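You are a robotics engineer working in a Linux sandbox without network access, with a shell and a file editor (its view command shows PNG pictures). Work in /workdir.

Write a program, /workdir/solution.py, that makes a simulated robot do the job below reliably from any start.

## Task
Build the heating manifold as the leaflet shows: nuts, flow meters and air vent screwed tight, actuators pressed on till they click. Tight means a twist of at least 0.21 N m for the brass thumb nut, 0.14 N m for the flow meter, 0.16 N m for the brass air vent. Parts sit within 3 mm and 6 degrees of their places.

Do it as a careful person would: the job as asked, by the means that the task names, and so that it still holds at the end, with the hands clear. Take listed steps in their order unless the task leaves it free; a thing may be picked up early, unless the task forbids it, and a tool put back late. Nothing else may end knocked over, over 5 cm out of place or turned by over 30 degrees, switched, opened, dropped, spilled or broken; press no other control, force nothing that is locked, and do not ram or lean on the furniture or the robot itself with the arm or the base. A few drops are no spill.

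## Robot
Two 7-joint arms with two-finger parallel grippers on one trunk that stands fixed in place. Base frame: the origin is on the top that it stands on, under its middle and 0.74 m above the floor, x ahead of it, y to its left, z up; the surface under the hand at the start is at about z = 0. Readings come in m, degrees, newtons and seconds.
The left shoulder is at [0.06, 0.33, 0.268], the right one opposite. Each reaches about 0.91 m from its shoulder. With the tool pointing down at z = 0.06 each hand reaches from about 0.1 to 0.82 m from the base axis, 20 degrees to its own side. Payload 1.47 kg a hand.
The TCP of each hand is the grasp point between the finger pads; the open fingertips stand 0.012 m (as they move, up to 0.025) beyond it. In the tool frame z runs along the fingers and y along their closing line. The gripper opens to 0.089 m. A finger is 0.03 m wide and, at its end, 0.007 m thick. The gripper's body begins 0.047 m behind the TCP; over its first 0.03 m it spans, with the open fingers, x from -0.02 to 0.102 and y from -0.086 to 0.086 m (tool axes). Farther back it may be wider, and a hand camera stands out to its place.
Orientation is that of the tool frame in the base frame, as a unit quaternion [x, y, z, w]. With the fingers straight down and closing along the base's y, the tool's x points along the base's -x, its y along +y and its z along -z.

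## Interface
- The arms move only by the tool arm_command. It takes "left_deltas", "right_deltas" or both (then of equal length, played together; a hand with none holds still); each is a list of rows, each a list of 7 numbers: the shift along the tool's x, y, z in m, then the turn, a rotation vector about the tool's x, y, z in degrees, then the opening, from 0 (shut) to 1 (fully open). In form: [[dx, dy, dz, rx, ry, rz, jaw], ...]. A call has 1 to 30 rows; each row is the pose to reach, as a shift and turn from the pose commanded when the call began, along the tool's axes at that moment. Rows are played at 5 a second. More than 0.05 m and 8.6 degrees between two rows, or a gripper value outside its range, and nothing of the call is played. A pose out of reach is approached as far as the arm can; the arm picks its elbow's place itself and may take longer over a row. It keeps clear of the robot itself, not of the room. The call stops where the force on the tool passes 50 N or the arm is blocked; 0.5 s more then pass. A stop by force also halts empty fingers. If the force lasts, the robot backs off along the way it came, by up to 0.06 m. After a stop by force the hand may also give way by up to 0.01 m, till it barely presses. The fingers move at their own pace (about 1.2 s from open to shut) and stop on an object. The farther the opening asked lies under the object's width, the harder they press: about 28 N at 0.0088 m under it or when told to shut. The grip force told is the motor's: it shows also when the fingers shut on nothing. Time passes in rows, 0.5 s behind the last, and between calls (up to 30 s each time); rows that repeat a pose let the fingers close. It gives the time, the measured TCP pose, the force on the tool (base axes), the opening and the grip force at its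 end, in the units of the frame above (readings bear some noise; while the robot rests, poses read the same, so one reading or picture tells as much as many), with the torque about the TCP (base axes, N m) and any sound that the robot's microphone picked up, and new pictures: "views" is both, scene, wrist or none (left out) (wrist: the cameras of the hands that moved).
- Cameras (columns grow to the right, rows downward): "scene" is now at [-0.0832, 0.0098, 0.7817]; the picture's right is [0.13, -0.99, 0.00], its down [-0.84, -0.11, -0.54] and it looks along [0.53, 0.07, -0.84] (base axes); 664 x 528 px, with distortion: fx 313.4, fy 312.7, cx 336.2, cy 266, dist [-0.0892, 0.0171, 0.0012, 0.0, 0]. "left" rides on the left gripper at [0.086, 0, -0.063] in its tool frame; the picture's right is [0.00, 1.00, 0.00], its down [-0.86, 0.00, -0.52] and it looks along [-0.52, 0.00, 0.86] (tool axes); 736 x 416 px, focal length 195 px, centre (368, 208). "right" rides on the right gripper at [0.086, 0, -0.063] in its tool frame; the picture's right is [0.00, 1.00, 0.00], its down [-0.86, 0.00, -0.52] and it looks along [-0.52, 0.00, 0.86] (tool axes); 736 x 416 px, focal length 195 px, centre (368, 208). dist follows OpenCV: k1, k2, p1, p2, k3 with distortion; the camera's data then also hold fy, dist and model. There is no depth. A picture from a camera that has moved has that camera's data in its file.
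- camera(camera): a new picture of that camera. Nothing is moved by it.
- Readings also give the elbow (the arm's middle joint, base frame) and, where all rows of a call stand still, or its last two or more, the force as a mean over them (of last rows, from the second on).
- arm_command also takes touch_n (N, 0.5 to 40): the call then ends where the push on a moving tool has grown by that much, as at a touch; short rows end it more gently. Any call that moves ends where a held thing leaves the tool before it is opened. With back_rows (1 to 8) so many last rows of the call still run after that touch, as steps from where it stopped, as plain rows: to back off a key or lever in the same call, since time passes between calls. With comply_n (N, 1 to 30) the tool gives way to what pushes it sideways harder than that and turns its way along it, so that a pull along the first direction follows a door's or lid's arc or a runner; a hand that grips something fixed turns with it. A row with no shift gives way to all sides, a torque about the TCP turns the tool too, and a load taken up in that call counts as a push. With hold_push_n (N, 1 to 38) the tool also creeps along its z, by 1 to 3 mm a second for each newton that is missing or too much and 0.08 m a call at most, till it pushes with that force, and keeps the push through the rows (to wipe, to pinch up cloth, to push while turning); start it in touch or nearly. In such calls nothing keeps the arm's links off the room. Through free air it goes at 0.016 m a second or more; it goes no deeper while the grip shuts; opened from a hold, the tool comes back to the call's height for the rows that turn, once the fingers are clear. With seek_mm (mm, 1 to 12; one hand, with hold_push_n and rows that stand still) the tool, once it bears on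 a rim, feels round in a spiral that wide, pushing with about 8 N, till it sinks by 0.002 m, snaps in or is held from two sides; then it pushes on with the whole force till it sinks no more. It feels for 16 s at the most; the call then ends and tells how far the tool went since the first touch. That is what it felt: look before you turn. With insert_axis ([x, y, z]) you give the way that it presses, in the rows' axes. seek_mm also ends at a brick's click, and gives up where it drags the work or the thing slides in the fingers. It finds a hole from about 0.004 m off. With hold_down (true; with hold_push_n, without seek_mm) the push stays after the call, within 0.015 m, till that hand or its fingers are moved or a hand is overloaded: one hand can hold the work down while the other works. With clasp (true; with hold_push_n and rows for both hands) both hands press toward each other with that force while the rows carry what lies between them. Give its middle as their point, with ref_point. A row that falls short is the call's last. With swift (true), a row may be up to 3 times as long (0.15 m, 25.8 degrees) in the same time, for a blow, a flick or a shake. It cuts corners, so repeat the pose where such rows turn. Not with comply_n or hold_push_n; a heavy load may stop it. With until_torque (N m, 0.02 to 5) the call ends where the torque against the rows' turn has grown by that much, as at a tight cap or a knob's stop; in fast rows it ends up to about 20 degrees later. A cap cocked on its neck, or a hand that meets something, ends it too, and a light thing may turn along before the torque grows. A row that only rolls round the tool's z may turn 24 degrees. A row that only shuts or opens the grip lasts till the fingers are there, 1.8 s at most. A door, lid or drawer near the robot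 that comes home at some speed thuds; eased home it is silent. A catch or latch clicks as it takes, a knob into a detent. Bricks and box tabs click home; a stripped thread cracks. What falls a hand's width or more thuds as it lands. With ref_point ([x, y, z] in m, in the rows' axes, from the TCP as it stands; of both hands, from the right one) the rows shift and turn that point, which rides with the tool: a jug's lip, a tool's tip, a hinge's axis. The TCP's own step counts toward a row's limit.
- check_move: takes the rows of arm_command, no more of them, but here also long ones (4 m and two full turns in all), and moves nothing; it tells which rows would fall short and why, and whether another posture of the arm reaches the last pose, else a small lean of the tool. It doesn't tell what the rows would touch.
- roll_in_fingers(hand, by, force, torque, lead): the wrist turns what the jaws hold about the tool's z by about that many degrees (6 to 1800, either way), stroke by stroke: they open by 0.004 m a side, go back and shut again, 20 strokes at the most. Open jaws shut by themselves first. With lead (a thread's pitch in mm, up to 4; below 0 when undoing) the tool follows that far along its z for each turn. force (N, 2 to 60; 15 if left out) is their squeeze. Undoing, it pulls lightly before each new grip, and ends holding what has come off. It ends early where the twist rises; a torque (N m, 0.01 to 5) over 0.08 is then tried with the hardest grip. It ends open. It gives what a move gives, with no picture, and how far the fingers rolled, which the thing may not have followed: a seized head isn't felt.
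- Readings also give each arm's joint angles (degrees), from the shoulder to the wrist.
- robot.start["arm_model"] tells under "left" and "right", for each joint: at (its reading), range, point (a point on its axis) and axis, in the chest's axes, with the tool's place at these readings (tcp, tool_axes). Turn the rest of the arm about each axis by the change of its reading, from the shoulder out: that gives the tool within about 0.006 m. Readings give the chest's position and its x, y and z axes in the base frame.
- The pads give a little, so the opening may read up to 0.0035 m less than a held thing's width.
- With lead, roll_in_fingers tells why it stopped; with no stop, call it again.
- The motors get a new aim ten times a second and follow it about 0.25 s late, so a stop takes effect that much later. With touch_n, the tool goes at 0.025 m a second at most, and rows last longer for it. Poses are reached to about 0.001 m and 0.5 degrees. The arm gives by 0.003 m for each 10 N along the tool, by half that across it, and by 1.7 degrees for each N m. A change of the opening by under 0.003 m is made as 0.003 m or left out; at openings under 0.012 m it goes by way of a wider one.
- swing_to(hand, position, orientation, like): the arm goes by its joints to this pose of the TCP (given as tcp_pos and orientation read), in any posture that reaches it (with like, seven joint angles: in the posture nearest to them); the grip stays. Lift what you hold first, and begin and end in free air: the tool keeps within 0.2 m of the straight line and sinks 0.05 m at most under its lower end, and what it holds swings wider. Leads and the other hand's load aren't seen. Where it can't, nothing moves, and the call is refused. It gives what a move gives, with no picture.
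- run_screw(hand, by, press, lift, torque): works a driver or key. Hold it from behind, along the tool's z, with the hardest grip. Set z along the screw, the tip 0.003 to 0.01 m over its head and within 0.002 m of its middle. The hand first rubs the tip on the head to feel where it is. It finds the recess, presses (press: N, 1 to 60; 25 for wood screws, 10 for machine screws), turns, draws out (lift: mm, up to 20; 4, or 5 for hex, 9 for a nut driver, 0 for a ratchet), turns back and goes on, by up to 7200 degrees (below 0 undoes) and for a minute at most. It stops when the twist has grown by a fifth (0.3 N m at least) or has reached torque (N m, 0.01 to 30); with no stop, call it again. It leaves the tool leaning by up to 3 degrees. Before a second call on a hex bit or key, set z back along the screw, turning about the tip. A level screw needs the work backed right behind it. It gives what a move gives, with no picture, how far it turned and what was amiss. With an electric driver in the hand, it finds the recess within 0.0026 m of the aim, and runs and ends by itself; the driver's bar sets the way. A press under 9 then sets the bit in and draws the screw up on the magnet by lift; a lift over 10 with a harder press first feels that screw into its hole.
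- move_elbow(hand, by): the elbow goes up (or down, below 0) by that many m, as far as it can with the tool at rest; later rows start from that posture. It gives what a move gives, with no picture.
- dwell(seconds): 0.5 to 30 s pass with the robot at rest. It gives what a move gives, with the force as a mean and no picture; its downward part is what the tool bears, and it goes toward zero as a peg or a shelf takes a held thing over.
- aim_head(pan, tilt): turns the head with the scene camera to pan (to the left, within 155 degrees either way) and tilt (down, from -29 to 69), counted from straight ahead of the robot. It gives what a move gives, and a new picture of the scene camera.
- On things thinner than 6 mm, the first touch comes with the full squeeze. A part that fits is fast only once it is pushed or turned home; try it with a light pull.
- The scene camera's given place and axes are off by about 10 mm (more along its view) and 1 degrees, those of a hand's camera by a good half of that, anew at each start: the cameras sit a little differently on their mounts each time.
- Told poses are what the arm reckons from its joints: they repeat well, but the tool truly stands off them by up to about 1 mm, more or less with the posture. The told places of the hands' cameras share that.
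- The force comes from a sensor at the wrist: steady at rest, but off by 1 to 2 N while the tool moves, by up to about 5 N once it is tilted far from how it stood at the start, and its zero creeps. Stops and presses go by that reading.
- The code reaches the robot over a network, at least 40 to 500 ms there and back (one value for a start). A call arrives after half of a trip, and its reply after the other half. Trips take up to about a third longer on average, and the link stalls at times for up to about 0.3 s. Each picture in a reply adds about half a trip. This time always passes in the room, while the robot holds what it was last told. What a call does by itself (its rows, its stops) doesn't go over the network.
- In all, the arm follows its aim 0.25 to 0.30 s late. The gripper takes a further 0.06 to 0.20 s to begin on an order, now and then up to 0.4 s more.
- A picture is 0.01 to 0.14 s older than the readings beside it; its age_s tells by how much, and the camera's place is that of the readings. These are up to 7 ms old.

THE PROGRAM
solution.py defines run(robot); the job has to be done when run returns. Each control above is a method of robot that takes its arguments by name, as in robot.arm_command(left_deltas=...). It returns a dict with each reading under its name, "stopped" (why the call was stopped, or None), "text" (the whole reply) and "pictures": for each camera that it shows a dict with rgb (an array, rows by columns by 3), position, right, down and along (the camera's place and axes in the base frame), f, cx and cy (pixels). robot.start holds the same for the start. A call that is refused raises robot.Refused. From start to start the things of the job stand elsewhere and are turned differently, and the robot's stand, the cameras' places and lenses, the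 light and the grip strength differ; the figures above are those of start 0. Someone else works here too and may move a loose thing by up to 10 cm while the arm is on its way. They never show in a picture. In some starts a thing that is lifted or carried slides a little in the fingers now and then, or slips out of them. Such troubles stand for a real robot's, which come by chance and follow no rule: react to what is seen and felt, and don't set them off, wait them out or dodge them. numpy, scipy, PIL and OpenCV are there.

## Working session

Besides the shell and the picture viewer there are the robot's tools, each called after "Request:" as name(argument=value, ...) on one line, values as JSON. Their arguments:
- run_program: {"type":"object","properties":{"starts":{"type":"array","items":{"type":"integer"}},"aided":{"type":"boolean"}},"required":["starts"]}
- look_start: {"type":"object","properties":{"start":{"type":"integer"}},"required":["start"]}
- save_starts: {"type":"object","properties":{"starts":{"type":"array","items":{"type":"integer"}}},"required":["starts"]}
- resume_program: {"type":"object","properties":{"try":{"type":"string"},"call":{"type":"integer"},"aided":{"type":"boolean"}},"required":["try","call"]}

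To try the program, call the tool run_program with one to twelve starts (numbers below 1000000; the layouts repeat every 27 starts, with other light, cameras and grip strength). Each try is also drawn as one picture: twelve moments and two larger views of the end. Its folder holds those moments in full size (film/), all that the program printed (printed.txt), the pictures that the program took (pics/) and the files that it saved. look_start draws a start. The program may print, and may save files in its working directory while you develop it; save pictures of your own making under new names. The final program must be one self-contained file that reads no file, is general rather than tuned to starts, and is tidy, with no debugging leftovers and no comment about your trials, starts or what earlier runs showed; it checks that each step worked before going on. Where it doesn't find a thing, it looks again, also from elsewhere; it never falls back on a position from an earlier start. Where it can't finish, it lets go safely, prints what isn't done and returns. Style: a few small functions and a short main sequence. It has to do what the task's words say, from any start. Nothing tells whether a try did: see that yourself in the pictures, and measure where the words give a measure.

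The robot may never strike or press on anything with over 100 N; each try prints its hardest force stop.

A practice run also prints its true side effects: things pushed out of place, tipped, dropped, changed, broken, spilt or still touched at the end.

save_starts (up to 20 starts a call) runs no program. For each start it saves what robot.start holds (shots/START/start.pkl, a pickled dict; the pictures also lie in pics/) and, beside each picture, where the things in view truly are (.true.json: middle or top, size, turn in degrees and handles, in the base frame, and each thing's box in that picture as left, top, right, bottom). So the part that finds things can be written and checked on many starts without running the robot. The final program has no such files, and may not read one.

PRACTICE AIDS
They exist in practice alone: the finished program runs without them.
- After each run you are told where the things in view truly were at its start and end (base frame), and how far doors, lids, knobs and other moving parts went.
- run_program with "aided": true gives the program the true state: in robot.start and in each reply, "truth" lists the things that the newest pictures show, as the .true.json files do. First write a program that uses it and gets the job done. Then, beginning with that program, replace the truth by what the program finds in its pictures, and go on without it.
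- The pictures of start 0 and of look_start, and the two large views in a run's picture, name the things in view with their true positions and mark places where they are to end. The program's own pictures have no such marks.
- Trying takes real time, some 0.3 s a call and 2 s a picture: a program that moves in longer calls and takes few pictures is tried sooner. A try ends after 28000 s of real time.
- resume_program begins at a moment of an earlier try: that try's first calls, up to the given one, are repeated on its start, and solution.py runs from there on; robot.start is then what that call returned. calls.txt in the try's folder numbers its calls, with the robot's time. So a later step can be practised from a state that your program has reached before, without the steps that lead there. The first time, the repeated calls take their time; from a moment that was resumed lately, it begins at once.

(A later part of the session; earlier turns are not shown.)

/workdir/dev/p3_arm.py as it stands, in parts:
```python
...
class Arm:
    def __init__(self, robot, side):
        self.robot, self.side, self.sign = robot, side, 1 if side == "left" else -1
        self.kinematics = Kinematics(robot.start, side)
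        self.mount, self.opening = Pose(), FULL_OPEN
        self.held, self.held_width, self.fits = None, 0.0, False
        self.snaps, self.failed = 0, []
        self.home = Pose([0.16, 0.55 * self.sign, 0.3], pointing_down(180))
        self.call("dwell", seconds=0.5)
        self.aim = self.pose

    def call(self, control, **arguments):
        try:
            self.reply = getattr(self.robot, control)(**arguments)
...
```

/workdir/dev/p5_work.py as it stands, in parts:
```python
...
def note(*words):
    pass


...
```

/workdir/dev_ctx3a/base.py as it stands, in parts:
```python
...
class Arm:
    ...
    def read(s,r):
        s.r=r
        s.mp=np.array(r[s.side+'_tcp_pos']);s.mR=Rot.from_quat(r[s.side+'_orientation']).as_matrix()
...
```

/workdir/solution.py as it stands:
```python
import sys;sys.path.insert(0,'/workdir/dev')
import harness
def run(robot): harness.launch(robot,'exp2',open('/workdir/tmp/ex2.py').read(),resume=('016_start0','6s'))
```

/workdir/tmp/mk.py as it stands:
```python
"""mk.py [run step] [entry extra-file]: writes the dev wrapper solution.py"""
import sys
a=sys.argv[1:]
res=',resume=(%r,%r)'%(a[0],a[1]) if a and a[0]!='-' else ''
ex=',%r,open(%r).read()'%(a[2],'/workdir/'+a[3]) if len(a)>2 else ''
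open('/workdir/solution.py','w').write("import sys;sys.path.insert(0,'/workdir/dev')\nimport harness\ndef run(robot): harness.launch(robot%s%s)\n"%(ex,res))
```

```bash
cd /workdir; cat dev/p5_work.py dev/p6_job.py; cat dev/rec.py dev/view.py tmp/cl.py tmp/pp.py
```

```text
# ---------------------------------------------------------------- looking and handling

def note(*words):
    pass


def eye_at(x, y, z, heading, lean):
    """The tool pose that puts the camera at this place."""
    R = pointing_down(heading, lean)
    return Pose(np.array([x, y, z]) - R @ CAMERA.p, R)


class Cell:
    """Both arms at the bench."""

    def __init__(self, robot):
        self.arms = [Arm(robot, "left"), Arm(robot, "right")]
        self.bench, self.busy, self.dropped = None, self.arms[0], False

    def other(self, arm):
        return self.arms[arm is self.arms[0]]

    def go(self, arm, goal):
        """Takes the hand to the goal, over everything on the way."""
        sweep = [hand_for(Pose(R=pose.R), arm.width, 0).corners for pose in (arm.aim, goal)]
        sweep = np.vstack(sweep + [Pose(R=pose.R)(arm.held.corners) for pose in (arm.aim, goal) if arm.held])
        low = sweep[sweep[:, 2] < sweep[:, 2].min() + 0.08]
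        points = self.bench.obstacles(goal.p, 2, self.bench.robot)
        way = (goal.p - arm.aim.p)[:2]
        offsets = (points - arm.aim.p)[:, :2]
        aside = np.linalg.norm(offsets - np.clip(offsets @ way / (way @ way + 1e-9), 0, 1)[:, None] * way, axis=1)
        top = points[aside < np.linalg.norm(low[:, :2], axis=1).max() + 0.02, 2].max(initial=PLATE_TOP)
        near = np.linalg.norm(way) < 0.02 and np.linalg.norm(rotvec(arm.aim.R.T @ goal.R)) < 0.3
        arm.travel(goal, 0.0 if near else top + 0.025 - low[:, 2].min())

    def park(self, arm):
        if np.linalg.norm(arm.aim.p - arm.home.p) > 0.02:
            arm.travel(arm.home, arm.home.p[2])

    def use(self, arm):
        self.park(self.other(arm))
        self.busy = arm
        return arm

    # ------------------------------------------------------------ looking

    def calibrate(self):
        """Each hand camera looks at the base from four sides; returns these pictures."""
        taken, bases, centre = [], [], np.array([0.4, 0.02])
        for arm in self.arms:
            pictures, arm.mount = [], Pose()
            for x, y, heading, lean in ((-0.11, 0, 0, 0), (-0.02, 0.08, -90, 12), (0.05, 0, -180, 18), (-0.02, -0.08, -270, 18)):
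                self.use(arm).travel(eye_at(centre[0] + x, centre[1] + arm.sign * y, 0.26, heading * arm.sign, lean))
                pictures.append(arm.look())
                centre = rough_base(pictures[0]).pose.p[:2]
            arm.mount, base, miss = calibrate(pictures)
            note(arm.side, "base", base.p / MM, np.degrees(rotvec(base.R)[2]), "miss", miss, arm.mount.p / MM)
            if miss > 0.8:
                raise Trouble("the base was not seen clearly")
            for picture in pictures:
                picture.camera = picture.told @ arm.mount
            taken += pictures
            bases.append(base)
        self.bench = Bench(bases[0].nudged(bases[0].step_to(bases[1]) / 2))
        return taken

    def survey(self, pictures=(), shift=0.0):
        """Looks over the whole bench for the loose parts."""
        pictures = list(pictures)
        for arm in (self.busy, self.other(self.busy)):
            for x, y, heading in ((0.17, 0.09, 0), (0.27, 0.27, -90), (0.17, 0.5, -45), (0.33, 0.44, -90), (0.5, 0.45, -90), (0.47, 0.25, -90)):
                view = eye_at(x + shift, arm.sign * y + shift, 0.27, heading * arm.sign, 12)
                if arm.reaches(view):
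                    self.use(arm).travel(view, 0.22)
                    pictures.append(arm.look())
        self.bench.loose = []
        self.search(pictures, self.bench.low, self.bench.high)
        note("found", *(seen(thing) for thing in self.bench.loose), self.bench.missing(self.arms))

    def search(self, pictures, low, high):
        """Looks in the pictures for the parts whose places are not known."""
        bench = self.bench
        for bars, cell in ((True, 6 * MM), (False, 3 * MM)):
            while wanted := {kind: count for kind, count in bench.missing(self.arms).items() if ("bar" in kind) == bars}:
                survey = Survey(pictures, bench.others(), np.maximum(low, bench.low), np.minimum(high, bench.high), cell)
                found = find(wanted, survey, pictures, bench.others(), bench.ground, self.dropped)
                bench.loose += found
                if not found:
                    break

    def look_at(self, arm, thing, tool):
        """Two close pictures of a thing, on the way to this pose of the tool."""
        arm.opening, pictures = FULL_OPEN, []
        for view in plan_views(self.bench, arm, thing, tool):
            self.go(arm, view)
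            pictures.append(arm.look())
        return pictures

    def refresh(self, pictures, centre, reach):
        """Brings the loose parts around the centre up to date; someone may have moved them."""
        bench = self.bench
        for old in sorted(bench.loose, key=lambda thing: thing.distance(centre)):
            others, distance = bench.others(old), old.distance(centre)
            clear = distance < 0.1 and all(picture.shows(old.corners, others).mean() > 0.7 for picture in pictures)
            if distance <= 0 or clear and (distance < 0.06 or merit(old, pictures, others) < 0):
                new = polished(old, pictures, others, bench.ground)
                bench.loose.remove(old)
                if merit(new, pictures, others) > 0:
                    bench.loose.append(new)
                else:
                    note("gone", seen(old), likeness(new, pictures, others))
        self.search(pictures, centre[:2] - reach, centre[:2] + reach)

    def track(self, pictures, near, *others):
        """Finds where the assembly stands now, as its plate is loose on the mat."""
        bench = self.bench
        things = [thing for thing in bench.assembly if thing.distance(near) < 0.06 or thing.kind == "base"]
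        others = [*others, *bench.others(*things)]
        motion = align(things, pictures, others, Pose(near), (0.004, 0.004, 1e-5, 1e-5, 1e-5, 0.015), (6, 4, 3, 2, 2), 0.07)
        for thing in bench.assembly:
            thing.pose = motion @ thing.pose
        note("track", (motion(near) - near)[:2] / MM, np.degrees(rotvec(motion.R)[2]), "base", bench.base.pose.p[:2] / MM,
             *(likeness(thing, pictures, bench.others(thing)) for thing in things[:3]))

    # ------------------------------------------------------------ handling

    def pick(self, kinds):
        """Takes the loose part of these kinds that is the easiest to take; returns the arm that holds it."""
        bench = self.bench
        for _ in range(4):
            plans = [(plan, thing) for thing in bench.loose if thing.kind in kinds and (plan := plan_pick(bench, thing, self.arms))]
            if not plans:
                break
            (_, arm, grasp, _), thing = min(plans, key=lambda item: item[0][0] - 1000 * bench.on_plate(item[1].middle))
            self.refresh(self.look_at(self.use(arm), thing, thing.pose @ grasp.pose), thing.middle, 0.15 + thing.shape.reach)
            for same in bench.loose:
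                if same.kind == thing.kind and np.linalg.norm(same.middle - thing.middle) < 0.025 and (plan := plan_pick(bench, same, [arm])):
                    self.take(same, *plan[1:])
                    return arm
        raise Trouble(f"no {' or '.join(kinds)} was found that can be taken")

    def take(self, thing, arm, grasp, spare):
        tool = thing.pose @ grasp.pose
        note("take", seen(thing), arm.side, "tool", angle(tool.axis, -Z), "cost", grasp.cost, "spare", spare)
        arm.opening = min(grasp.width + spare, FULL_OPEN)
        self.go(arm, tool.back(0.055))
        self.close_on(arm, thing, grasp)
        self.bench.loose.remove(thing)
        arm.move(arm.aim.shifted(Z * 0.01), 0.005)
        arm.move(arm.aim.shifted(Z * 0.02).back(0.04), 0.02)
        self.check_hold(arm, arm.look())

    def close_on(self, arm, thing, grasp):
        tool = thing.pose @ grasp.pose
        short = arm.feel(tool, 7)
        if short < max(grasp.bite - MM, 2 * MM):
            arm.grip(grasp.width - 0.011)
            if abs(arm.width - grasp.width + 0.5 * MM) < 3 * MM:
                arm.held = thing.at(grasp.pose.back(tool.axis @ (tool.p - arm.pose.p)).inv())
                arm.held_width, arm.fits = arm.width, grasp.fits
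                return
        arm.failed.append(tool)
        raise Trouble(f"the fingers did not close on the {thing.kind} ({short:.4f} m short, {arm.width:.4f} m open)")

    def check_hold(self, arm, picture):
        """Makes sure that the part still sits in the fingers as it was taken."""
        arm.check_grip()
        thing = arm.held.at(picture.tool @ arm.held.pose)
        note("hold", seen(thing), likeness(thing, [picture]), arm.width / MM)
        record("hold", thing, arm)

    def hand_over(self, giver):
        """Passes the part to the other hand, so that it is held in a way from which it can be mounted."""
        taker = self.other(giver)
        grasp, pose = plan_handover(self.bench, giver, taker)
        self.go(giver, pose @ giver.held.pose.inv())
        taker.opening = min(grasp.width + 0.016, FULL_OPEN)
        taker.travel((pose @ grasp.pose).back(0.07), taker.aim.p[2])
        taker.move((pose @ grasp.pose).back(0.04))
        pictures, hands = [giver.look(), taker.look()], [hand_for(arm.pose, arm.width, 0) for arm in self.arms]
        expected = giver.held.at(giver.pose @ giver.held.pose)
        record("pass", expected, giver)
        swing = min(0.06, 0.002 / expected.shape.reach)
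        thing = settle(expected, pictures, hands, (0.002, 0.0005, 0.002, 0.005, swing, 0.005), giver.pose.R)
        thing = fit(thing, pictures, hands, (0.002, 0.001, 0.002, 0.005, swing, 0.005), (3, 2, 2), giver.pose.R)
        note("pass", seen(expected), "->", seen(thing), likeness(thing, pictures, hands))
        taker.move((thing.pose @ grasp.pose).back(0.04))
        self.close_on(taker, thing, grasp)
        note("forces", taker.force)
        giver.let_go(0.016)
        self.use(taker)
        self.check_hold(taker, taker.look())
        return taker

    def fetch(self, kinds):
        """Gets a part of these kinds into a hand, ready to be mounted; returns that arm."""
        arm = next((arm for arm in self.arms if arm.held), None) or self.pick(kinds)
        checkpoint(self, "p")
        arm = arm if arm.fits else self.hand_over(arm)
        checkpoint(self, "h")
        return arm

    def lay_down(self, arm):
        thing = plan_laying_down(self.bench, self.use(arm))
        tool = thing.pose @ arm.held.pose.inv()
        self.go(arm, tool.shifted(Z * 0.025))
        arm.feel(tool.shifted(Z * -0.006), 4)
        self.bench.loose.append(thing)
        arm.let_go()
        note("laid down", seen(thing))

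    def recover(self):
        """Brings the hands into the clear, lays down what they hold, and looks for what has gone astray."""
        for arm in sorted(self.arms, key=lambda arm: bool(arm.held)):
            arm.take_stock()
            if arm.held:
                arm.move(arm.aim.shifted(Z * 0.055), 0.01)
                self.lay_down(arm)
            elif np.linalg.norm(arm.aim.p - arm.home.p) > 0.02:
                arm.let_go(rise=0.04)
        if self.bench.missing(self.arms):
            self.dropped = True
            arm = self.use(self.busy)
            spot = Thing("nut", Pose([*arm.trouble_at[:2], 0.02]))
            self.refresh(self.look_at(arm, spot, Pose(R=arm.aim.R)), spot.middle, 0.2)


# ---------------------------------------------------------------- the job

def slide_on(cell, arm, seat):
    """Brings the held part over its seat and feels it down past the rim."""
    bench, joint, tool = cell.bench, JOINTS[seat.kind], arm.held.pose.inv()
    turns = range(0, 360, 15) if seat.kind in ROUND else (0, 180) if seat.kind == "strap" else (0,)
    grip = bench.place_of(seat, joint.rest).inv() @ plan_approach(bench, arm, bench.place_of(seat, joint.rest), tool, arm.width, turns) @ tool
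    over = lambda height, offset=0.0: (bench.place_of(seat, height) @ grip).shifted(offset * MM)
    height = lambda: (arm.pose.p - over(0).p)[2] / MM
    cell.go(arm, over(joint.rim + 14))
    picture = arm.look()
    cell.check_hold(arm, picture)
    cell.track([picture], bench.place_of(seat).p, arm.held.at(picture.tool @ arm.held.pose))

    def poke(offset, force):
        up = min(height() + 4, joint.rim + 6)
        arm.follow(arm.line(arm.aim.shifted(Z * max(0, up - height()) * MM)) + [over(up, offset)])
        arm.feel(over(joint.rest - 6, offset), force, 0.003)
        note("poke", np.round(offset * X + 0.0, 1) if np.isscalar(offset) else offset[:2], height(), (arm.pose.p - over(0).p)[:2] / MM, arm.force)
        return height()

    drop = joint.rim - joint.rest
    limit = poke(5 * unit(over(0).R[:, 1] * [1, 1, 0]), 3) - 0.55 * drop if drop < 9 else joint.rest + 6
    for offset in [0 * X] + [1.5 * spin(Z, heading) @ X for heading in (0, 180, 90, 270)]:
        if poke(offset, 8) < limit:
            return
    poke(0 * X, 4)
    arm.play([arm.aim] * 10, hold_push_n=8, seek_mm=5, insert_axis=(-arm.aim.R[2]).tolist())
    note("sought", height(), (arm.pose.p - over(0).p)[:2] / MM, tail(arm))
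    if height() > limit:
        raise Trouble(f"the {seat.kind} did not slide onto its seat")


def tail(arm):
    return arm.reply["text"].split("head pan")[1][20:130]


def place(cell, seats):
    """Puts a part on one of the seats; returns that seat."""
    arm = cell.fetch(sorted({seat.kind for seat in seats}))
    seat = next(seat for seat in seats if seat.kind == arm.held.kind)
    slide_on(cell, arm, seat)
    cell.bench.mounted[seat] = Thing(seat.kind, cell.bench.place_of(seat, JOINTS[seat.kind].rest))
    arm.let_go(0.010)
    checkpoint(cell, "s")
    return seat


def confirm(cell, arm, seat):
    """Looks whether the part sits on its seat; if not, it counts as loose again."""
    bench = cell.bench
    part = bench.mounted[seat]
    pictures = cell.look_at(arm, part, arm.aim)
    del bench.mounted[seat]
    cell.track(pictures, part.middle, part)
    others = bench.others()
    expected = part.at(bench.place_of(seat, JOINTS[seat.kind].rest))
    record("confirm", expected, arm)
    leeway = (0.001, 0.004, 1e-5, 1e-5, 1e-5, 0.003) if "bar" in seat.kind else (0.0005, 0.0005, 0.0005, 1e-5, 1e-5, 0.1 * (seat.kind == "strap") + 1e-5)
    seated = fit(expected, pictures, others, leeway)
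    best = polished(seated, pictures, others, bench.ground)
    off = expected.pose.step_to(seated.pose)
    note("confirm", seen(seated), off[:3] / MM, np.degrees(off[5]), likeness(seated, pictures, others), merit(seated, pictures, others) * 100,
         "best", (best.middle - seated.middle) / MM, angle(best.pose.axis, Z), merit(best, pictures, others) * 100)
    if merit(seated, pictures, others) < 0 or np.linalg.norm(off[:2]) > 2.2 * MM or abs(off[5]) > np.radians(4.5):
        bench.loose += [best] * int(merit(best, pictures, others) > 0)
        raise Trouble(f"the {seat.kind} does not sit on its seat")
    bench.mounted[seat] = seated if "bar" in seat.kind else expected


def reach_over(cell, arm, part, tool, width):
    """Brings the hand over a mounted part, turned so that it has room; returns the tool's pose at the part."""
    goal = plan_approach(cell.bench, arm, part.pose, tool, width, range(0, 360, 15), part) @ tool
    cell.go(arm, goal.back(0.05))
    return goal


def tighten(cell, arm, seat):
    """Screws the part down till it holds well over the twist that counts as tight, twice in a row."""
    part, joint = cell.bench.mounted[seat], JOINTS[seat.kind]
    grasp = min(grasps(seat.kind, Z, True), key=lambda grasp: grasp.cost)
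    arm.opening = grasp.width + 0.012
    if arm.feel(reach_over(cell, arm, part, grasp.pose, grasp.width), 7) > 2 * MM:
        raise Trouble(f"the fingers did not get round the {seat.kind}")
    travel, rolled, holds = 360 * joint.rest / joint.pitch, 0.0, 0
    while holds < 2 and rolled < 2 * travel:
        why = arm.call("roll_in_fingers", hand=arm.side, by=min(travel, 1800), force=20, torque=1.6 * joint.tight, lead=joint.pitch)
        arm.aim, arm.opening = arm.pose, arm.width
        note("roll", arm.pose.p / MM, tail(arm))
        rolled += arm.reply["fingers rolled"]
        holds = holds + 1 if why and "torque" in why else 0
        if why and not holds:
            break
    arm.let_go(0.004)
    if holds < 2:
        raise Trouble(f"the {seat.kind} did not get tight")


def click_on(cell, arm, seat):
    """Presses on the part's top with the shut fingers, harder and harder, till it clicks."""
    part, before = cell.bench.mounted[seat], arm.snaps
    arm.opening = 0.014
    tool = Pose(Z * (part.shape.corners[:, 2].max() + fingertip(arm.opening)), DOWN)
    arm.feel(reach_over(cell, arm, part, tool, arm.opening).back(-0.008), 5)
    for force in (18, 26, 32, 38):
        if arm.snaps == before:
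            arm.play([arm.aim] * 6, hold_push_n=force)
            note("press", force, arm.pose.p / MM, arm.force, tail(arm))
    arm.move(arm.aim.back(0.04), 0.01)
    if arm.snaps == before:
        raise Trouble(f"the {seat.kind} did not click")


def secure(cell, seat):
    """Checks the part on its seat and makes it fast."""
    arm = cell.busy
    confirm(cell, arm, seat)
    if JOINTS[seat.kind].pitch:
        tighten(cell, arm, seat)
    elif seat.kind == "actuator":
        click_on(cell, arm, seat)
    if JOINTS[seat.kind].rest:
        cell.bench.mounted[seat].pose = cell.bench.place_of(seat)


def build(cell, done):
    """Goes through the leaflet's steps in their order, adding each finished seat to `done`."""
    for step in LEAFLET:
        troubles, shaken = 0, False
        while todo := [seat for seat in step if seat not in done]:
            try:
                if shaken:
                    cell.recover()
                    if not any(thing.kind == seat.kind for seat in todo for thing in cell.bench.loose) and not cell.bench.mounted.keys() & todo:
                        cell.survey(shift=0.02 * (troubles % 3 - 1))
                shaken = False
                checkpoint(cell, len(done))
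                seat = next((seat for seat in todo if seat in cell.bench.mounted), None) or place(cell, todo)
                secure(cell, seat)
                done.append(seat)
            except Trouble as trouble:
                note("TROUBLE", trouble)
                cell.busy.trouble_at = cell.busy.pose.p
                troubles, shaken = troubles + 1, True
                if troubles > PATIENCE:
                    raise


PATIENCE = 3


def run(robot):
    cell, done = Cell(robot), []
    try:
        if not restore(cell, done):
            cell.survey(cell.calibrate())
        build(cell, done)
    except Trouble as trouble:
        print(f"Stopped: {trouble}.")
        print("Not done:", ", ".join(seat.kind for step in LEAFLET for seat in step if seat not in done))
        return
    for arm in cell.arms:
        cell.park(arm)
import pickle,time,numpy as np
class Rec:
    """development proxy: logs every call"""
    def __init__(s,robot):
        s._r=robot;s.start=robot.start;s.Refused=robot.Refused;s.n=0;s.time=0;s.truth=[];s.index=-1;s.f=open('calls.pkl','wb');s._dump(('start',{},robot.start));s.t0=time.time()
    def _dump(s,x):
        pickle.dump(x,s.f);s.f.flush();s.index+=1
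    def __getattr__(s,name):
        fn=getattr(s._r,name)
        def call(**kw):
            try: r=fn(**kw)
            except s.Refused as e:
                s._dump((name,kw,{'refused':str(e)}));raise
            s.n+=1;s.last=r;s.truth=([t for t in r['truth']]+[t for t in s.truth if not any(u['name']==t['name'] and np.linalg.norm(np.subtract(u['centre'],t['centre']))<0.035 for u in r['truth'])])[:60] if name=='camera' and r.get('truth') else s.truth;s.time=r.get('time',s.time);s._dump((name,kw,r));return r
        return call
def calls(path):
    f=open(path+'/calls.pkl','rb');out=[]
    while True:
        try: out.append(pickle.load(f))
        except EOFError: return out
import cv2,numpy as np
def crop(p,things,centre,half,scale,others=(),draw=True):
    """zoomed crop of Picture p around world point with outlines of things"""
    c=p.project(np.asarray(centre));M=np.array([[scale,0,(half-c[0])*scale],[0,scale,(half-c[1])*scale]])
    im=cv2.warpAffine(p.rgb[:,:,::-1],M,(int(2*half*scale),)*2,flags=cv2.INTER_CUBIC)
    if draw:
        for t in things:
            _,uv,n=p.outline(t,[o for o in others if o is not t])
            for q in uv@M[:,:2].T+M[:,2]: cv2.circle(im,(int(q[0]*16),int(q[1]*16)),14,(255,0,255),-1,cv2.LINE_AA,4)
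    return im
def whole(p,things,scale=1,rows=300,label=True):
    im=cv2.resize(p.rgb[:rows,:,::-1],None,fx=scale,fy=scale,interpolation=cv2.INTER_CUBIC)
    for t in things:
        _,uv,n=p.outline(t,[o for o in things if o is not t])
        for q in (uv+.5)*scale-.5: cv2.circle(im,(int(q[0]*16),int(q[1]*16)),10,(255,0,255),-1,cv2.LINE_AA,4)
        if len(uv) and label: cv2.putText(im,t.kind[:7],tuple(int(v) for v in uv.min(0)*scale),0,0.4,(0,255,255),1)
    return im
def tile(ims,n):
    ims=list(ims)
    while len(ims)%n: ims.append(ims[0]*0)
    return np.vstack([np.hstack(ims[i:i+n]) for i in range(0,len(ims),n)])
import sys;sys.path.insert(0,'/workdir/dev')
from rec import calls
import numpy as np
run,a,b=sys.argv[1],int(sys.argv[2]),int(sys.argv[3])
cs=calls('/workdir/runs/'+run)
off=int(open('/workdir/runs/'+run+'/notes.txt').read().split()[0][1:]) if False else 0
if len(sys.argv)>4: off=int(sys.argv[4])
for k in range(a-off,min(b-off+1,len(cs))):
    n,kw,r=cs[k]
    side='left' if ('left_deltas' in kw or kw.get('hand')=='left') else 'right'
    kk={x:(len(v) if 'deltas' in x else v) for x,v in kw.items()}
    if 'text' in r and 'time' in r:
        print(k+off,n,kk,'t',r['time'],r[side+'_tcp_pos'],'F',r[side+'_ft_force'],'w',r[side+'_grip_width'],'j',np.round(r[side+'_joint angles']).astype(int).tolist(),r['stopped'],'|',r['text'].split('head pan')[-1][15:].replace('\n',' ')[:300])
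    else: print(k+off,n,kk,r.get('refused',''))
"""pp.py run scale x0 x1 y0 y1 n ids... : crops of program pictures (ids = index among camera calls, or file prefix)"""
import sys,glob,cv2,numpy as np
sys.path.insert(0,'/workdir/dev');import view
run,sc=sys.argv[1],float(sys.argv[2]);x0,x1,y0,y1,n=map(int,sys.argv[3:8])
fs=sorted(f for f in glob.glob('/workdir/runs/%s/pics/*.png'%run))
ims=[]
for i in sys.argv[8:]:
    f=[f for f in fs if f.split('/')[-1].startswith(i[1:])][0] if i[0]=='f' else fs[int(i)]
    im=cv2.resize(cv2.imread(f)[y0:y1,x0:x1],None,fx=sc,fy=sc,interpolation=cv2.INTER_CUBIC);cv2.putText(im,f.split('/')[-1][:-4],(4,14),0,0.5,(0,255,255),1);ims.append(im)
cv2.imwrite('/workdir/tmp/a.png',view.tile(ims,n))
```

```bash
cd /workdir; python3 - <<'E'
import re
p='dev/p3_arm.py';s=open(p).read()
s=s.replace("        self.aim = self.pose\n\n    def call","        self.aim = self.pose\n        self.trouble_at = self.pose.p\n\n    def call")
open(p,'w').write(s)
p='dev/p6_job.py';s=open(p).read()
s=s.replace('''note("poke", np.round(offset * X + 0.0, 1) if np.isscalar(offset) else offset[:2], height()''','''note("poke", offset[:2], height()''')
open(p,'w').write(s)
E
python3 tmp/mk.py; cat solution.py; ls runs
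```

```text
import sys;sys.path.insert(0,'/workdir/dev')
import harness
def run(robot): harness.launch(robot)
002_start1
004_start0
005_start0
006_start0
007_start0
008_start0
009_start15
009_start3
009_start5
009_start6
010_start0
011_start0
012_start0
013_start0
014_start0
015_start0
016_start0
017_start0
```

Request:
run_program(starts=[0,1,2,4], aided=true)

```text
start 0: the program ran to its end; ended at 293 s after 128 calls; force stops 0; side effects: none; picture: runs/018_start0/film.png
truly, at the start (base frame, m): red flow bar middle [0.485, 0.441, 0.047], turned 11.0 degrees; blue return bar middle [0.286, 0.373, 0.047], turned 90.0 degrees; clamp strap middle [0.199, 0.256, 0.012], turned -159.0 degrees; clamp strap middle [0.245, -0.055, 0.014], turned 65.0 degrees; red lock collar middle [0.194, -0.279, 0.011], turned -122.0 degrees; red lock collar middle [0.417, -0.375, 0.016], turned 8.0 degrees; red lock collar middle [0.534, -0.372, 0.016], turned -156.0 degrees; red thermometer middle [0.358, -0.29, 0.025], turned -60.0 degrees; blue thermometer middle [0.313, -0.394, 0.012], turned 174.0 degrees; brass thumb nut middle [0.195, 0.089, 0.009], turned -163.0 degrees; brass thumb nut middle [0.209, -0.198, 0.016], turned -128.0 degrees; flow meter middle [0.531, -0.31, 0.02], turned -157.0 degrees; flow meter middle [0.365, -0.143, 0.02], turned -143.0 degrees; flow meter middle [0.464, -0.362, 0.02], turned 99.0 degrees; brass air vent middle [0.248, -0.394, 0.02], turned -60.0 degrees; white actuator middle [0.334, -0.208, 0.03], turned 87.0 degrees
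truly, at the end (base frame, m): red flow bar middle [0.363, 0.051, 0.061], turned -90.0 degrees; blue return bar middle [0.453, 0.051, 0.061], turned -90.0 degrees; clamp strap middle [0.199, 0.256, 0.012], turned -159.0 degrees; clamp strap middle [0.407, 0.139, 0.08], turned 90.0 degrees; red lock collar middle [0.194, -0.279, 0.011], turned -122.0 degrees; red lock collar middle [0.417, -0.375, 0.016], turned 8.0 degrees; red lock collar middle [0.534, -0.372, 0.016], turned -156.0 degrees; red thermometer middle [0.358, -0.29, 0.025], turned -60.0 degrees; blue thermometer middle [0.313, -0.394, 0.012], turned 174.0 degrees; brass thumb nut middle [0.195, 0.089, 0.009], turned -163.0 degrees; brass thumb nut middle [0.209, -0.198, 0.016], turned -128.0 degrees; flow meter middle [0.531, -0.31, 0.02], turned -157.0 degrees; flow meter middle [0.366, -0.143, 0.02], turned -143.0 degrees; flow meter middle [0.464, -0.362, 0.02], turned 99.0 degrees; brass air vent middle [0.248, -0.394, 0.02], turned -60.0 degrees; white actuator middle [0.334, -0.208, 0.03], turned 87.0 degrees
Stopped: no strap was found that can be taken.
Not done: strap, nut, nut, meter, meter, meter, collar, collar, collar, vent, actuator, actuator, actuator, red thermometer, blue thermometer

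start 1: the program ran to its end; ended at 1158 s after 308 calls; force stops 0; side effects: none; picture: runs/018_start1/film.png
truly, at the start (base frame, m): red flow bar middle [0.374, 0.365, 0.048], turned 155.0 degrees; blue return bar middle [0.408, 0.245, 0.051], turned 0.0 degrees; clamp strap middle [0.195, 0.103, 0.012], turned -170.0 degrees; clamp strap middle [0.265, -0.184, 0.014], turned -90.0 degrees; red lock collar middle [0.313, -0.443, 0.011], turned 134.0 degrees; red lock collar middle [0.379, -0.376, 0.016], turned 160.0 degrees; red lock collar middle [0.534, -0.424, 0.016], turned 122.0 degrees; red thermometer middle [0.535, -0.296, 0.025], turned 135.0 degrees; blue thermometer middle [0.303, -0.239, 0.025], turned 89.0 degrees; brass thumb nut middle [0.285, 0.095, 0.016], turned -160.0 degrees; brass thumb nut middle [0.389, -0.215, 0.016], turned 57.0 degrees; flow meter middle [0.52, -0.358, 0.02], turned 4.0 degrees; flow meter middle [0.217, -0.084, 0.018], turned -139.0 degrees; flow meter middle [0.244, -0.5, 0.011], turned 95.0 degrees; brass air vent middle [0.556, -0.366, 0.024], turned -142.0 degrees; white actuator middle [0.19, -0.248, 0.025], turned -153.0 degrees
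truly, at the end (base frame, m): red flow bar middle [0.453, -0.002, 0.06], turned 90.0 degrees; blue return bar middle [0.363, 0.0, 0.06], turned -90.0 degrees; clamp strap middle [0.408, -0.089, 0.079], turned -90.0 degrees; clamp strap middle [0.408, 0.088, 0.079], turned -90.0 degrees; red lock collar middle [0.313, -0.444, 0.011], turned 135.0 degrees; red lock collar middle [0.379, -0.376, 0.016], turned 160.0 degrees; red lock collar middle [0.534, -0.424, 0.016], turned 122.0 degrees; red thermometer middle [0.535, -0.296, 0.025], turned 135.0 degrees; blue thermometer middle [0.303, -0.239, 0.025], turned 89.0 degrees; brass thumb nut middle [0.408, -0.088, 0.094], turned 167.0 degrees; brass thumb nut middle [0.408, 0.088, 0.094], turned 28.0 degrees; flow meter middle [0.52, -0.358, 0.02], turned 4.0 degrees; flow meter middle [0.453, 0.048, 0.112], turned -111.0 degrees; flow meter middle [0.453, -0.002, 0.112], turned -53.0 degrees; brass air vent middle [0.556, -0.366, 0.024], turned -142.0 degrees; white actuator middle [0.189, -0.248, 0.025], turned -151.0 degrees
Stopped: no meter was found that can be taken.
Not done: meter, collar, collar, collar, vent, actuator, actuator, actuator, red thermometer, blue thermometer

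start 2: the program ran to its end; ended at 532 s after 198 calls; force stops 0; side effects: none; picture: runs/018_start2/film.png
truly, at the start (base frame, m): red flow bar middle [0.426, 0.287, 0.051], turned -177.0 degrees; blue return bar middle [0.232, 0.181, 0.047], turned -160.0 degrees; clamp strap middle [0.219, 0.046, 0.013], turned 128.0 degrees; clamp strap middle [0.196, -0.147, 0.012], turned 92.0 degrees; red lock collar middle [0.391, -0.409, 0.016], turned 98.0 degrees; red lock collar middle [0.192, -0.309, 0.007], turned 33.0 degrees; red lock collar middle [0.23, -0.478, 0.016], turned 104.0 degrees; red thermometer middle [0.511, -0.474, 0.025], turned 20.0 degrees; blue thermometer middle [0.282, -0.392, 0.025], turned 159.0 degrees; brass thumb nut middle [0.238, -0.064, 0.016], turned -30.0 degrees; brass thumb nut middle [0.271, -0.292, 0.016], turned 83.0 degrees; flow meter middle [0.223, -0.206, 0.02], turned -164.0 degrees; flow meter middle [0.414, -0.514, 0.011], turned 139.0 degrees; flow meter middle [0.447, -0.486, 0.016], turned 4.0 degrees; brass air vent middle [0.536, -0.336, 0.024], turned -131.0 degrees; white actuator middle [0.445, -0.279, 0.03], turned 15.0 degrees
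truly, at the end (base frame, m): red flow bar middle [0.453, -0.051, 0.061], turned -90.0 degrees; blue return bar middle [0.363, -0.051, 0.06], turned 90.0 degrees; clamp strap middle [0.409, 0.037, 0.079], turned 89.0 degrees; clamp strap middle [0.407, -0.139, 0.08], turned 90.0 degrees; red lock collar middle [0.391, -0.409, 0.016], turned 98.0 degrees; red lock collar middle [0.192, -0.309, 0.007], turned 33.0 degrees; red lock collar middle [0.23, -0.478, 0.016], turned 104.0 degrees; red thermometer middle [0.511, -0.474, 0.025], turned 20.0 degrees; blue thermometer middle [0.282, -0.392, 0.025], turned 159.0 degrees; brass thumb nut middle [0.408, 0.038, 0.094], turned -50.0 degrees; brass thumb nut middle [0.408, -0.138, 0.1], turned 91.0 degrees; flow meter middle [0.223, -0.206, 0.02], turned -164.0 degrees; flow meter middle [0.414, -0.514, 0.011], turned 139.0 degrees; flow meter middle [0.447, -0.486, 0.016], turned 5.0 degrees; brass air vent middle [0.536, -0.336, 0.024], turned -131.0 degrees; white actuator middle [0.445, -0.279, 0.03], turned 15.0 degrees
Stopped: no nut was found that can be taken.
Not done: nut, meter, meter, meter, collar, collar, collar, vent, actuator, actuator, actuator, red thermometer, blue thermometer

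start 4: the program ran to its end; ended at 58 s after 23 calls; force stops 0; side effects: none; picture: runs/018_start4/film.png
truly, at the start (base frame, m): red flow bar middle [0.358, 0.335, 0.051], turned 0.0 degrees; blue return bar middle [0.358, 0.245, 0.051], turned 0.0 degrees; clamp strap middle [0.147, -0.021, 0.012], turned 150.0 degrees; clamp strap middle [0.169, 0.118, 0.012], turned 87.0 degrees; red lock collar middle [0.429, -0.193, 0.016], turned 116.0 degrees; red lock collar middle [0.235, -0.081, 0.016], turned -62.0 degrees; red lock collar middle [0.16, -0.285, 0.016], turned -57.0 degrees; red thermometer middle [0.491, -0.424, 0.025], turned 60.0 degrees; blue thermometer middle [0.151, -0.221, 0.016], turned 77.0 degrees; brass thumb nut middle [0.215, 0.158, 0.016], turned 81.0 degrees; brass thumb nut middle [0.228, -0.135, 0.016], turned 96.0 degrees; flow meter middle [0.356, -0.218, 0.02], turned -24.0 degrees; flow meter middle [0.499, -0.271, 0.02], turned -29.0 degrees; flow meter middle [0.456, -0.308, 0.02], turned -13.0 degrees; brass air vent middle [0.311, -0.289, 0.024], turned -78.0 degrees; white actuator middle [0.527, -0.336, 0.03], turned 83.0 degrees
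truly, at the end (base frame, m): red flow bar middle [0.358, 0.335, 0.051], turned 0.0 degrees; blue return bar middle [0.358, 0.245, 0.051], turned 0.0 degrees; clamp strap middle [0.147, -0.021, 0.012], turned 150.0 degrees; clamp strap middle [0.169, 0.118, 0.012], turned 87.0 degrees; red lock collar middle [0.429, -0.193, 0.016], turned 116.0 degrees; red lock collar middle [0.235, -0.081, 0.016], turned -62.0 degrees; red lock collar middle [0.16, -0.285, 0.016], turned -57.0 degrees; red thermometer middle [0.491, -0.424, 0.025], turned 60.0 degrees; blue thermometer middle [0.151, -0.221, 0.016], turned 77.0 degrees; brass thumb nut middle [0.215, 0.158, 0.016], turned 81.0 degrees; brass thumb nut middle [0.228, -0.135, 0.016], turned 96.0 degrees; flow meter middle [0.356, -0.218, 0.02], turned -24.0 degrees; flow meter middle [0.499, -0.271, 0.02], turned -29.0 degrees; flow meter middle [0.456, -0.308, 0.02], turned -13.0 degrees; brass air vent middle [0.311, -0.289, 0.024], turned -78.0 degrees; white actuator middle [0.527, -0.336, 0.03], turned 83.0 degrees
Stopped: the base was not seen clearly.
Not done: red bar, blue bar, strap, strap, nut, nut, meter, meter, meter, collar, collar, collar, vent, actuator, actuator, actuator, red thermometer, blue thermometer
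```

```bash
cd /workdir; for s in 0 4; do echo == $s; cut -c1-420 runs/018_start$s/notes.txt; done
```

```text
== 0
[12 29s] left base [407.9,50.1,15.0] 0.253 miss 0.314 [1.6,-3.0,-10.8]
[24 61s] right base [407.8,49.8,15.0] -0.205 miss 0.32 [0.4,0.1,-9.4]
[52 131s] found blue bar(485,442,47|0) red bar(286,374,46|0) strap(245,-55,15|2){0.1,0.4,-0.7|1} strap(197,256,10|13){1.8,-0.1,2.2|-9} actuator(334,-208,30|90){0.2,-0.2,-0.1|0} actuator(572,-211,29|90) actuator(463,-175,30|90) red thermometer(358,-290,25|0){0.4,-0.1,0.5|0} blue thermometer(313,-394,12|52){0.1,0.4,0.3|1} collar(534,-372,16|0){0.3,0.2,0.3|0} collar(417,-374,16|0){0.1,-1.0,0.4|0} collar(193,-279,10|17){
[52 131s] === step 0
[56 159s] take red bar(286,374,47|0) left tool 0.0258 cost -4 spare 0.016
[62 170s] hold red bar(286,375,116|0) [1.48,0.13] 32
[65 179s] hold red bar(452,50,95|0) [1.5,0.17] 32
[65 179s] track [-0.15,0.23] 0.325 base [407.7,49.9] [0.79,0.57]
[67 184s] poke [0.0,0.0] 0.0556 [0.04,-0.1] [-0.1,-0.1,-5.1]
[73 192s] track [0.53,0.24] 0.00259 base [408.2,50.2] [1.07,0.61]
[73 192s] confirm red bar(454,50,60|0) [-0.02,0.65,0.0] -0.00434 [1.5,0.46] 33.9 best [-0.1,0.2,2.5] 0.945 38
[73 192s] === step 1
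[77 198s] take blue bar(486,442,47|0) left tool 0.0174 cost -4 spare 0.016
[83 209s] hold blue bar(486,442,116|0) [1.6,0.16] 32
[85 215s] hold blue bar(365,50,93|0) [1.48,0.2] 32
[85 215s] track [-0.1,0.38] 0.00737 base [408.1,50.6] [0.54,0.47]
[87 220s] poke [0.0,0.0] -0.228 [0.91,-0.37] [-0.1,0.2,-5.2]
[93 227s] track [0.12,-0.03] -0.0101 base [408.2,50.5] [0.84,0.6]
[93 227s] confirm blue bar(364,50,60|0) [0.21,0.77,0.0] 0.0656 [1.64,0.48] 38.3 best [0.18,-0.5,-1.29] 1.81 37
[93 227s] === step 2
[100 245s] take strap(246,-56,19|5){-0.7,1.2,-4.6|-2} right tool 5.47 cost -11 spare 0.016
[106 257s] hold strap(243,-58,88|6){-1.5,0.7,-5.4|-3} [1.74,0.31] 20
[108 260s] hold strap(408,138,119|0){-2.2,-0.4,-4.8|4} [1.83,0.26] 20
[108 260s] track [0.23,0.32] -0.464 base [407.7,50.8] [1.05,0.5] [1.38,0.43] [1.02,0.4]
[110 266s] poke [0.0,0.0] 4.63 [0.6,0.26] [-0.2,-0.3,0.3]
[116 273s] track [0.16,0.26] -0.0224 base [407.9,51.1] [1.17,0.47] [1.3,0.42] [1.15,0.42]
[116 273s] confirm strap(408,139,80|0){-0.9,0.5,-0.1|0} [-0.18,-0.58,0.09] -0.342 [0.96,0.56] 13.5 best [0.6,-4.4,-57.6] 0.000253 24.6
[116 273s] === step 3
[116 273s] TROUBLE no strap was found that can be taken
[120 281s] === step 3
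[120 281s] TROUBLE no strap was found that can be taken
[124 287s] === step 3
[124 287s] TROUBLE no strap was found that can be taken
[128 293s] === step 3
[128 293s] TROUBLE no strap was found that can be taken
[128 293s] end real 438 cpu 30
== 4
[13 28s] left base [357.7,-0.4,15.0] 0.124 miss 0.451 [8.3,-0.8,-10.6]
[23 57s] right base [351.8,5.6,15.0] -0.508 miss 1.45 [-2.8,3.0,3.0]
[23 57s] end real 75 cpu 2
```

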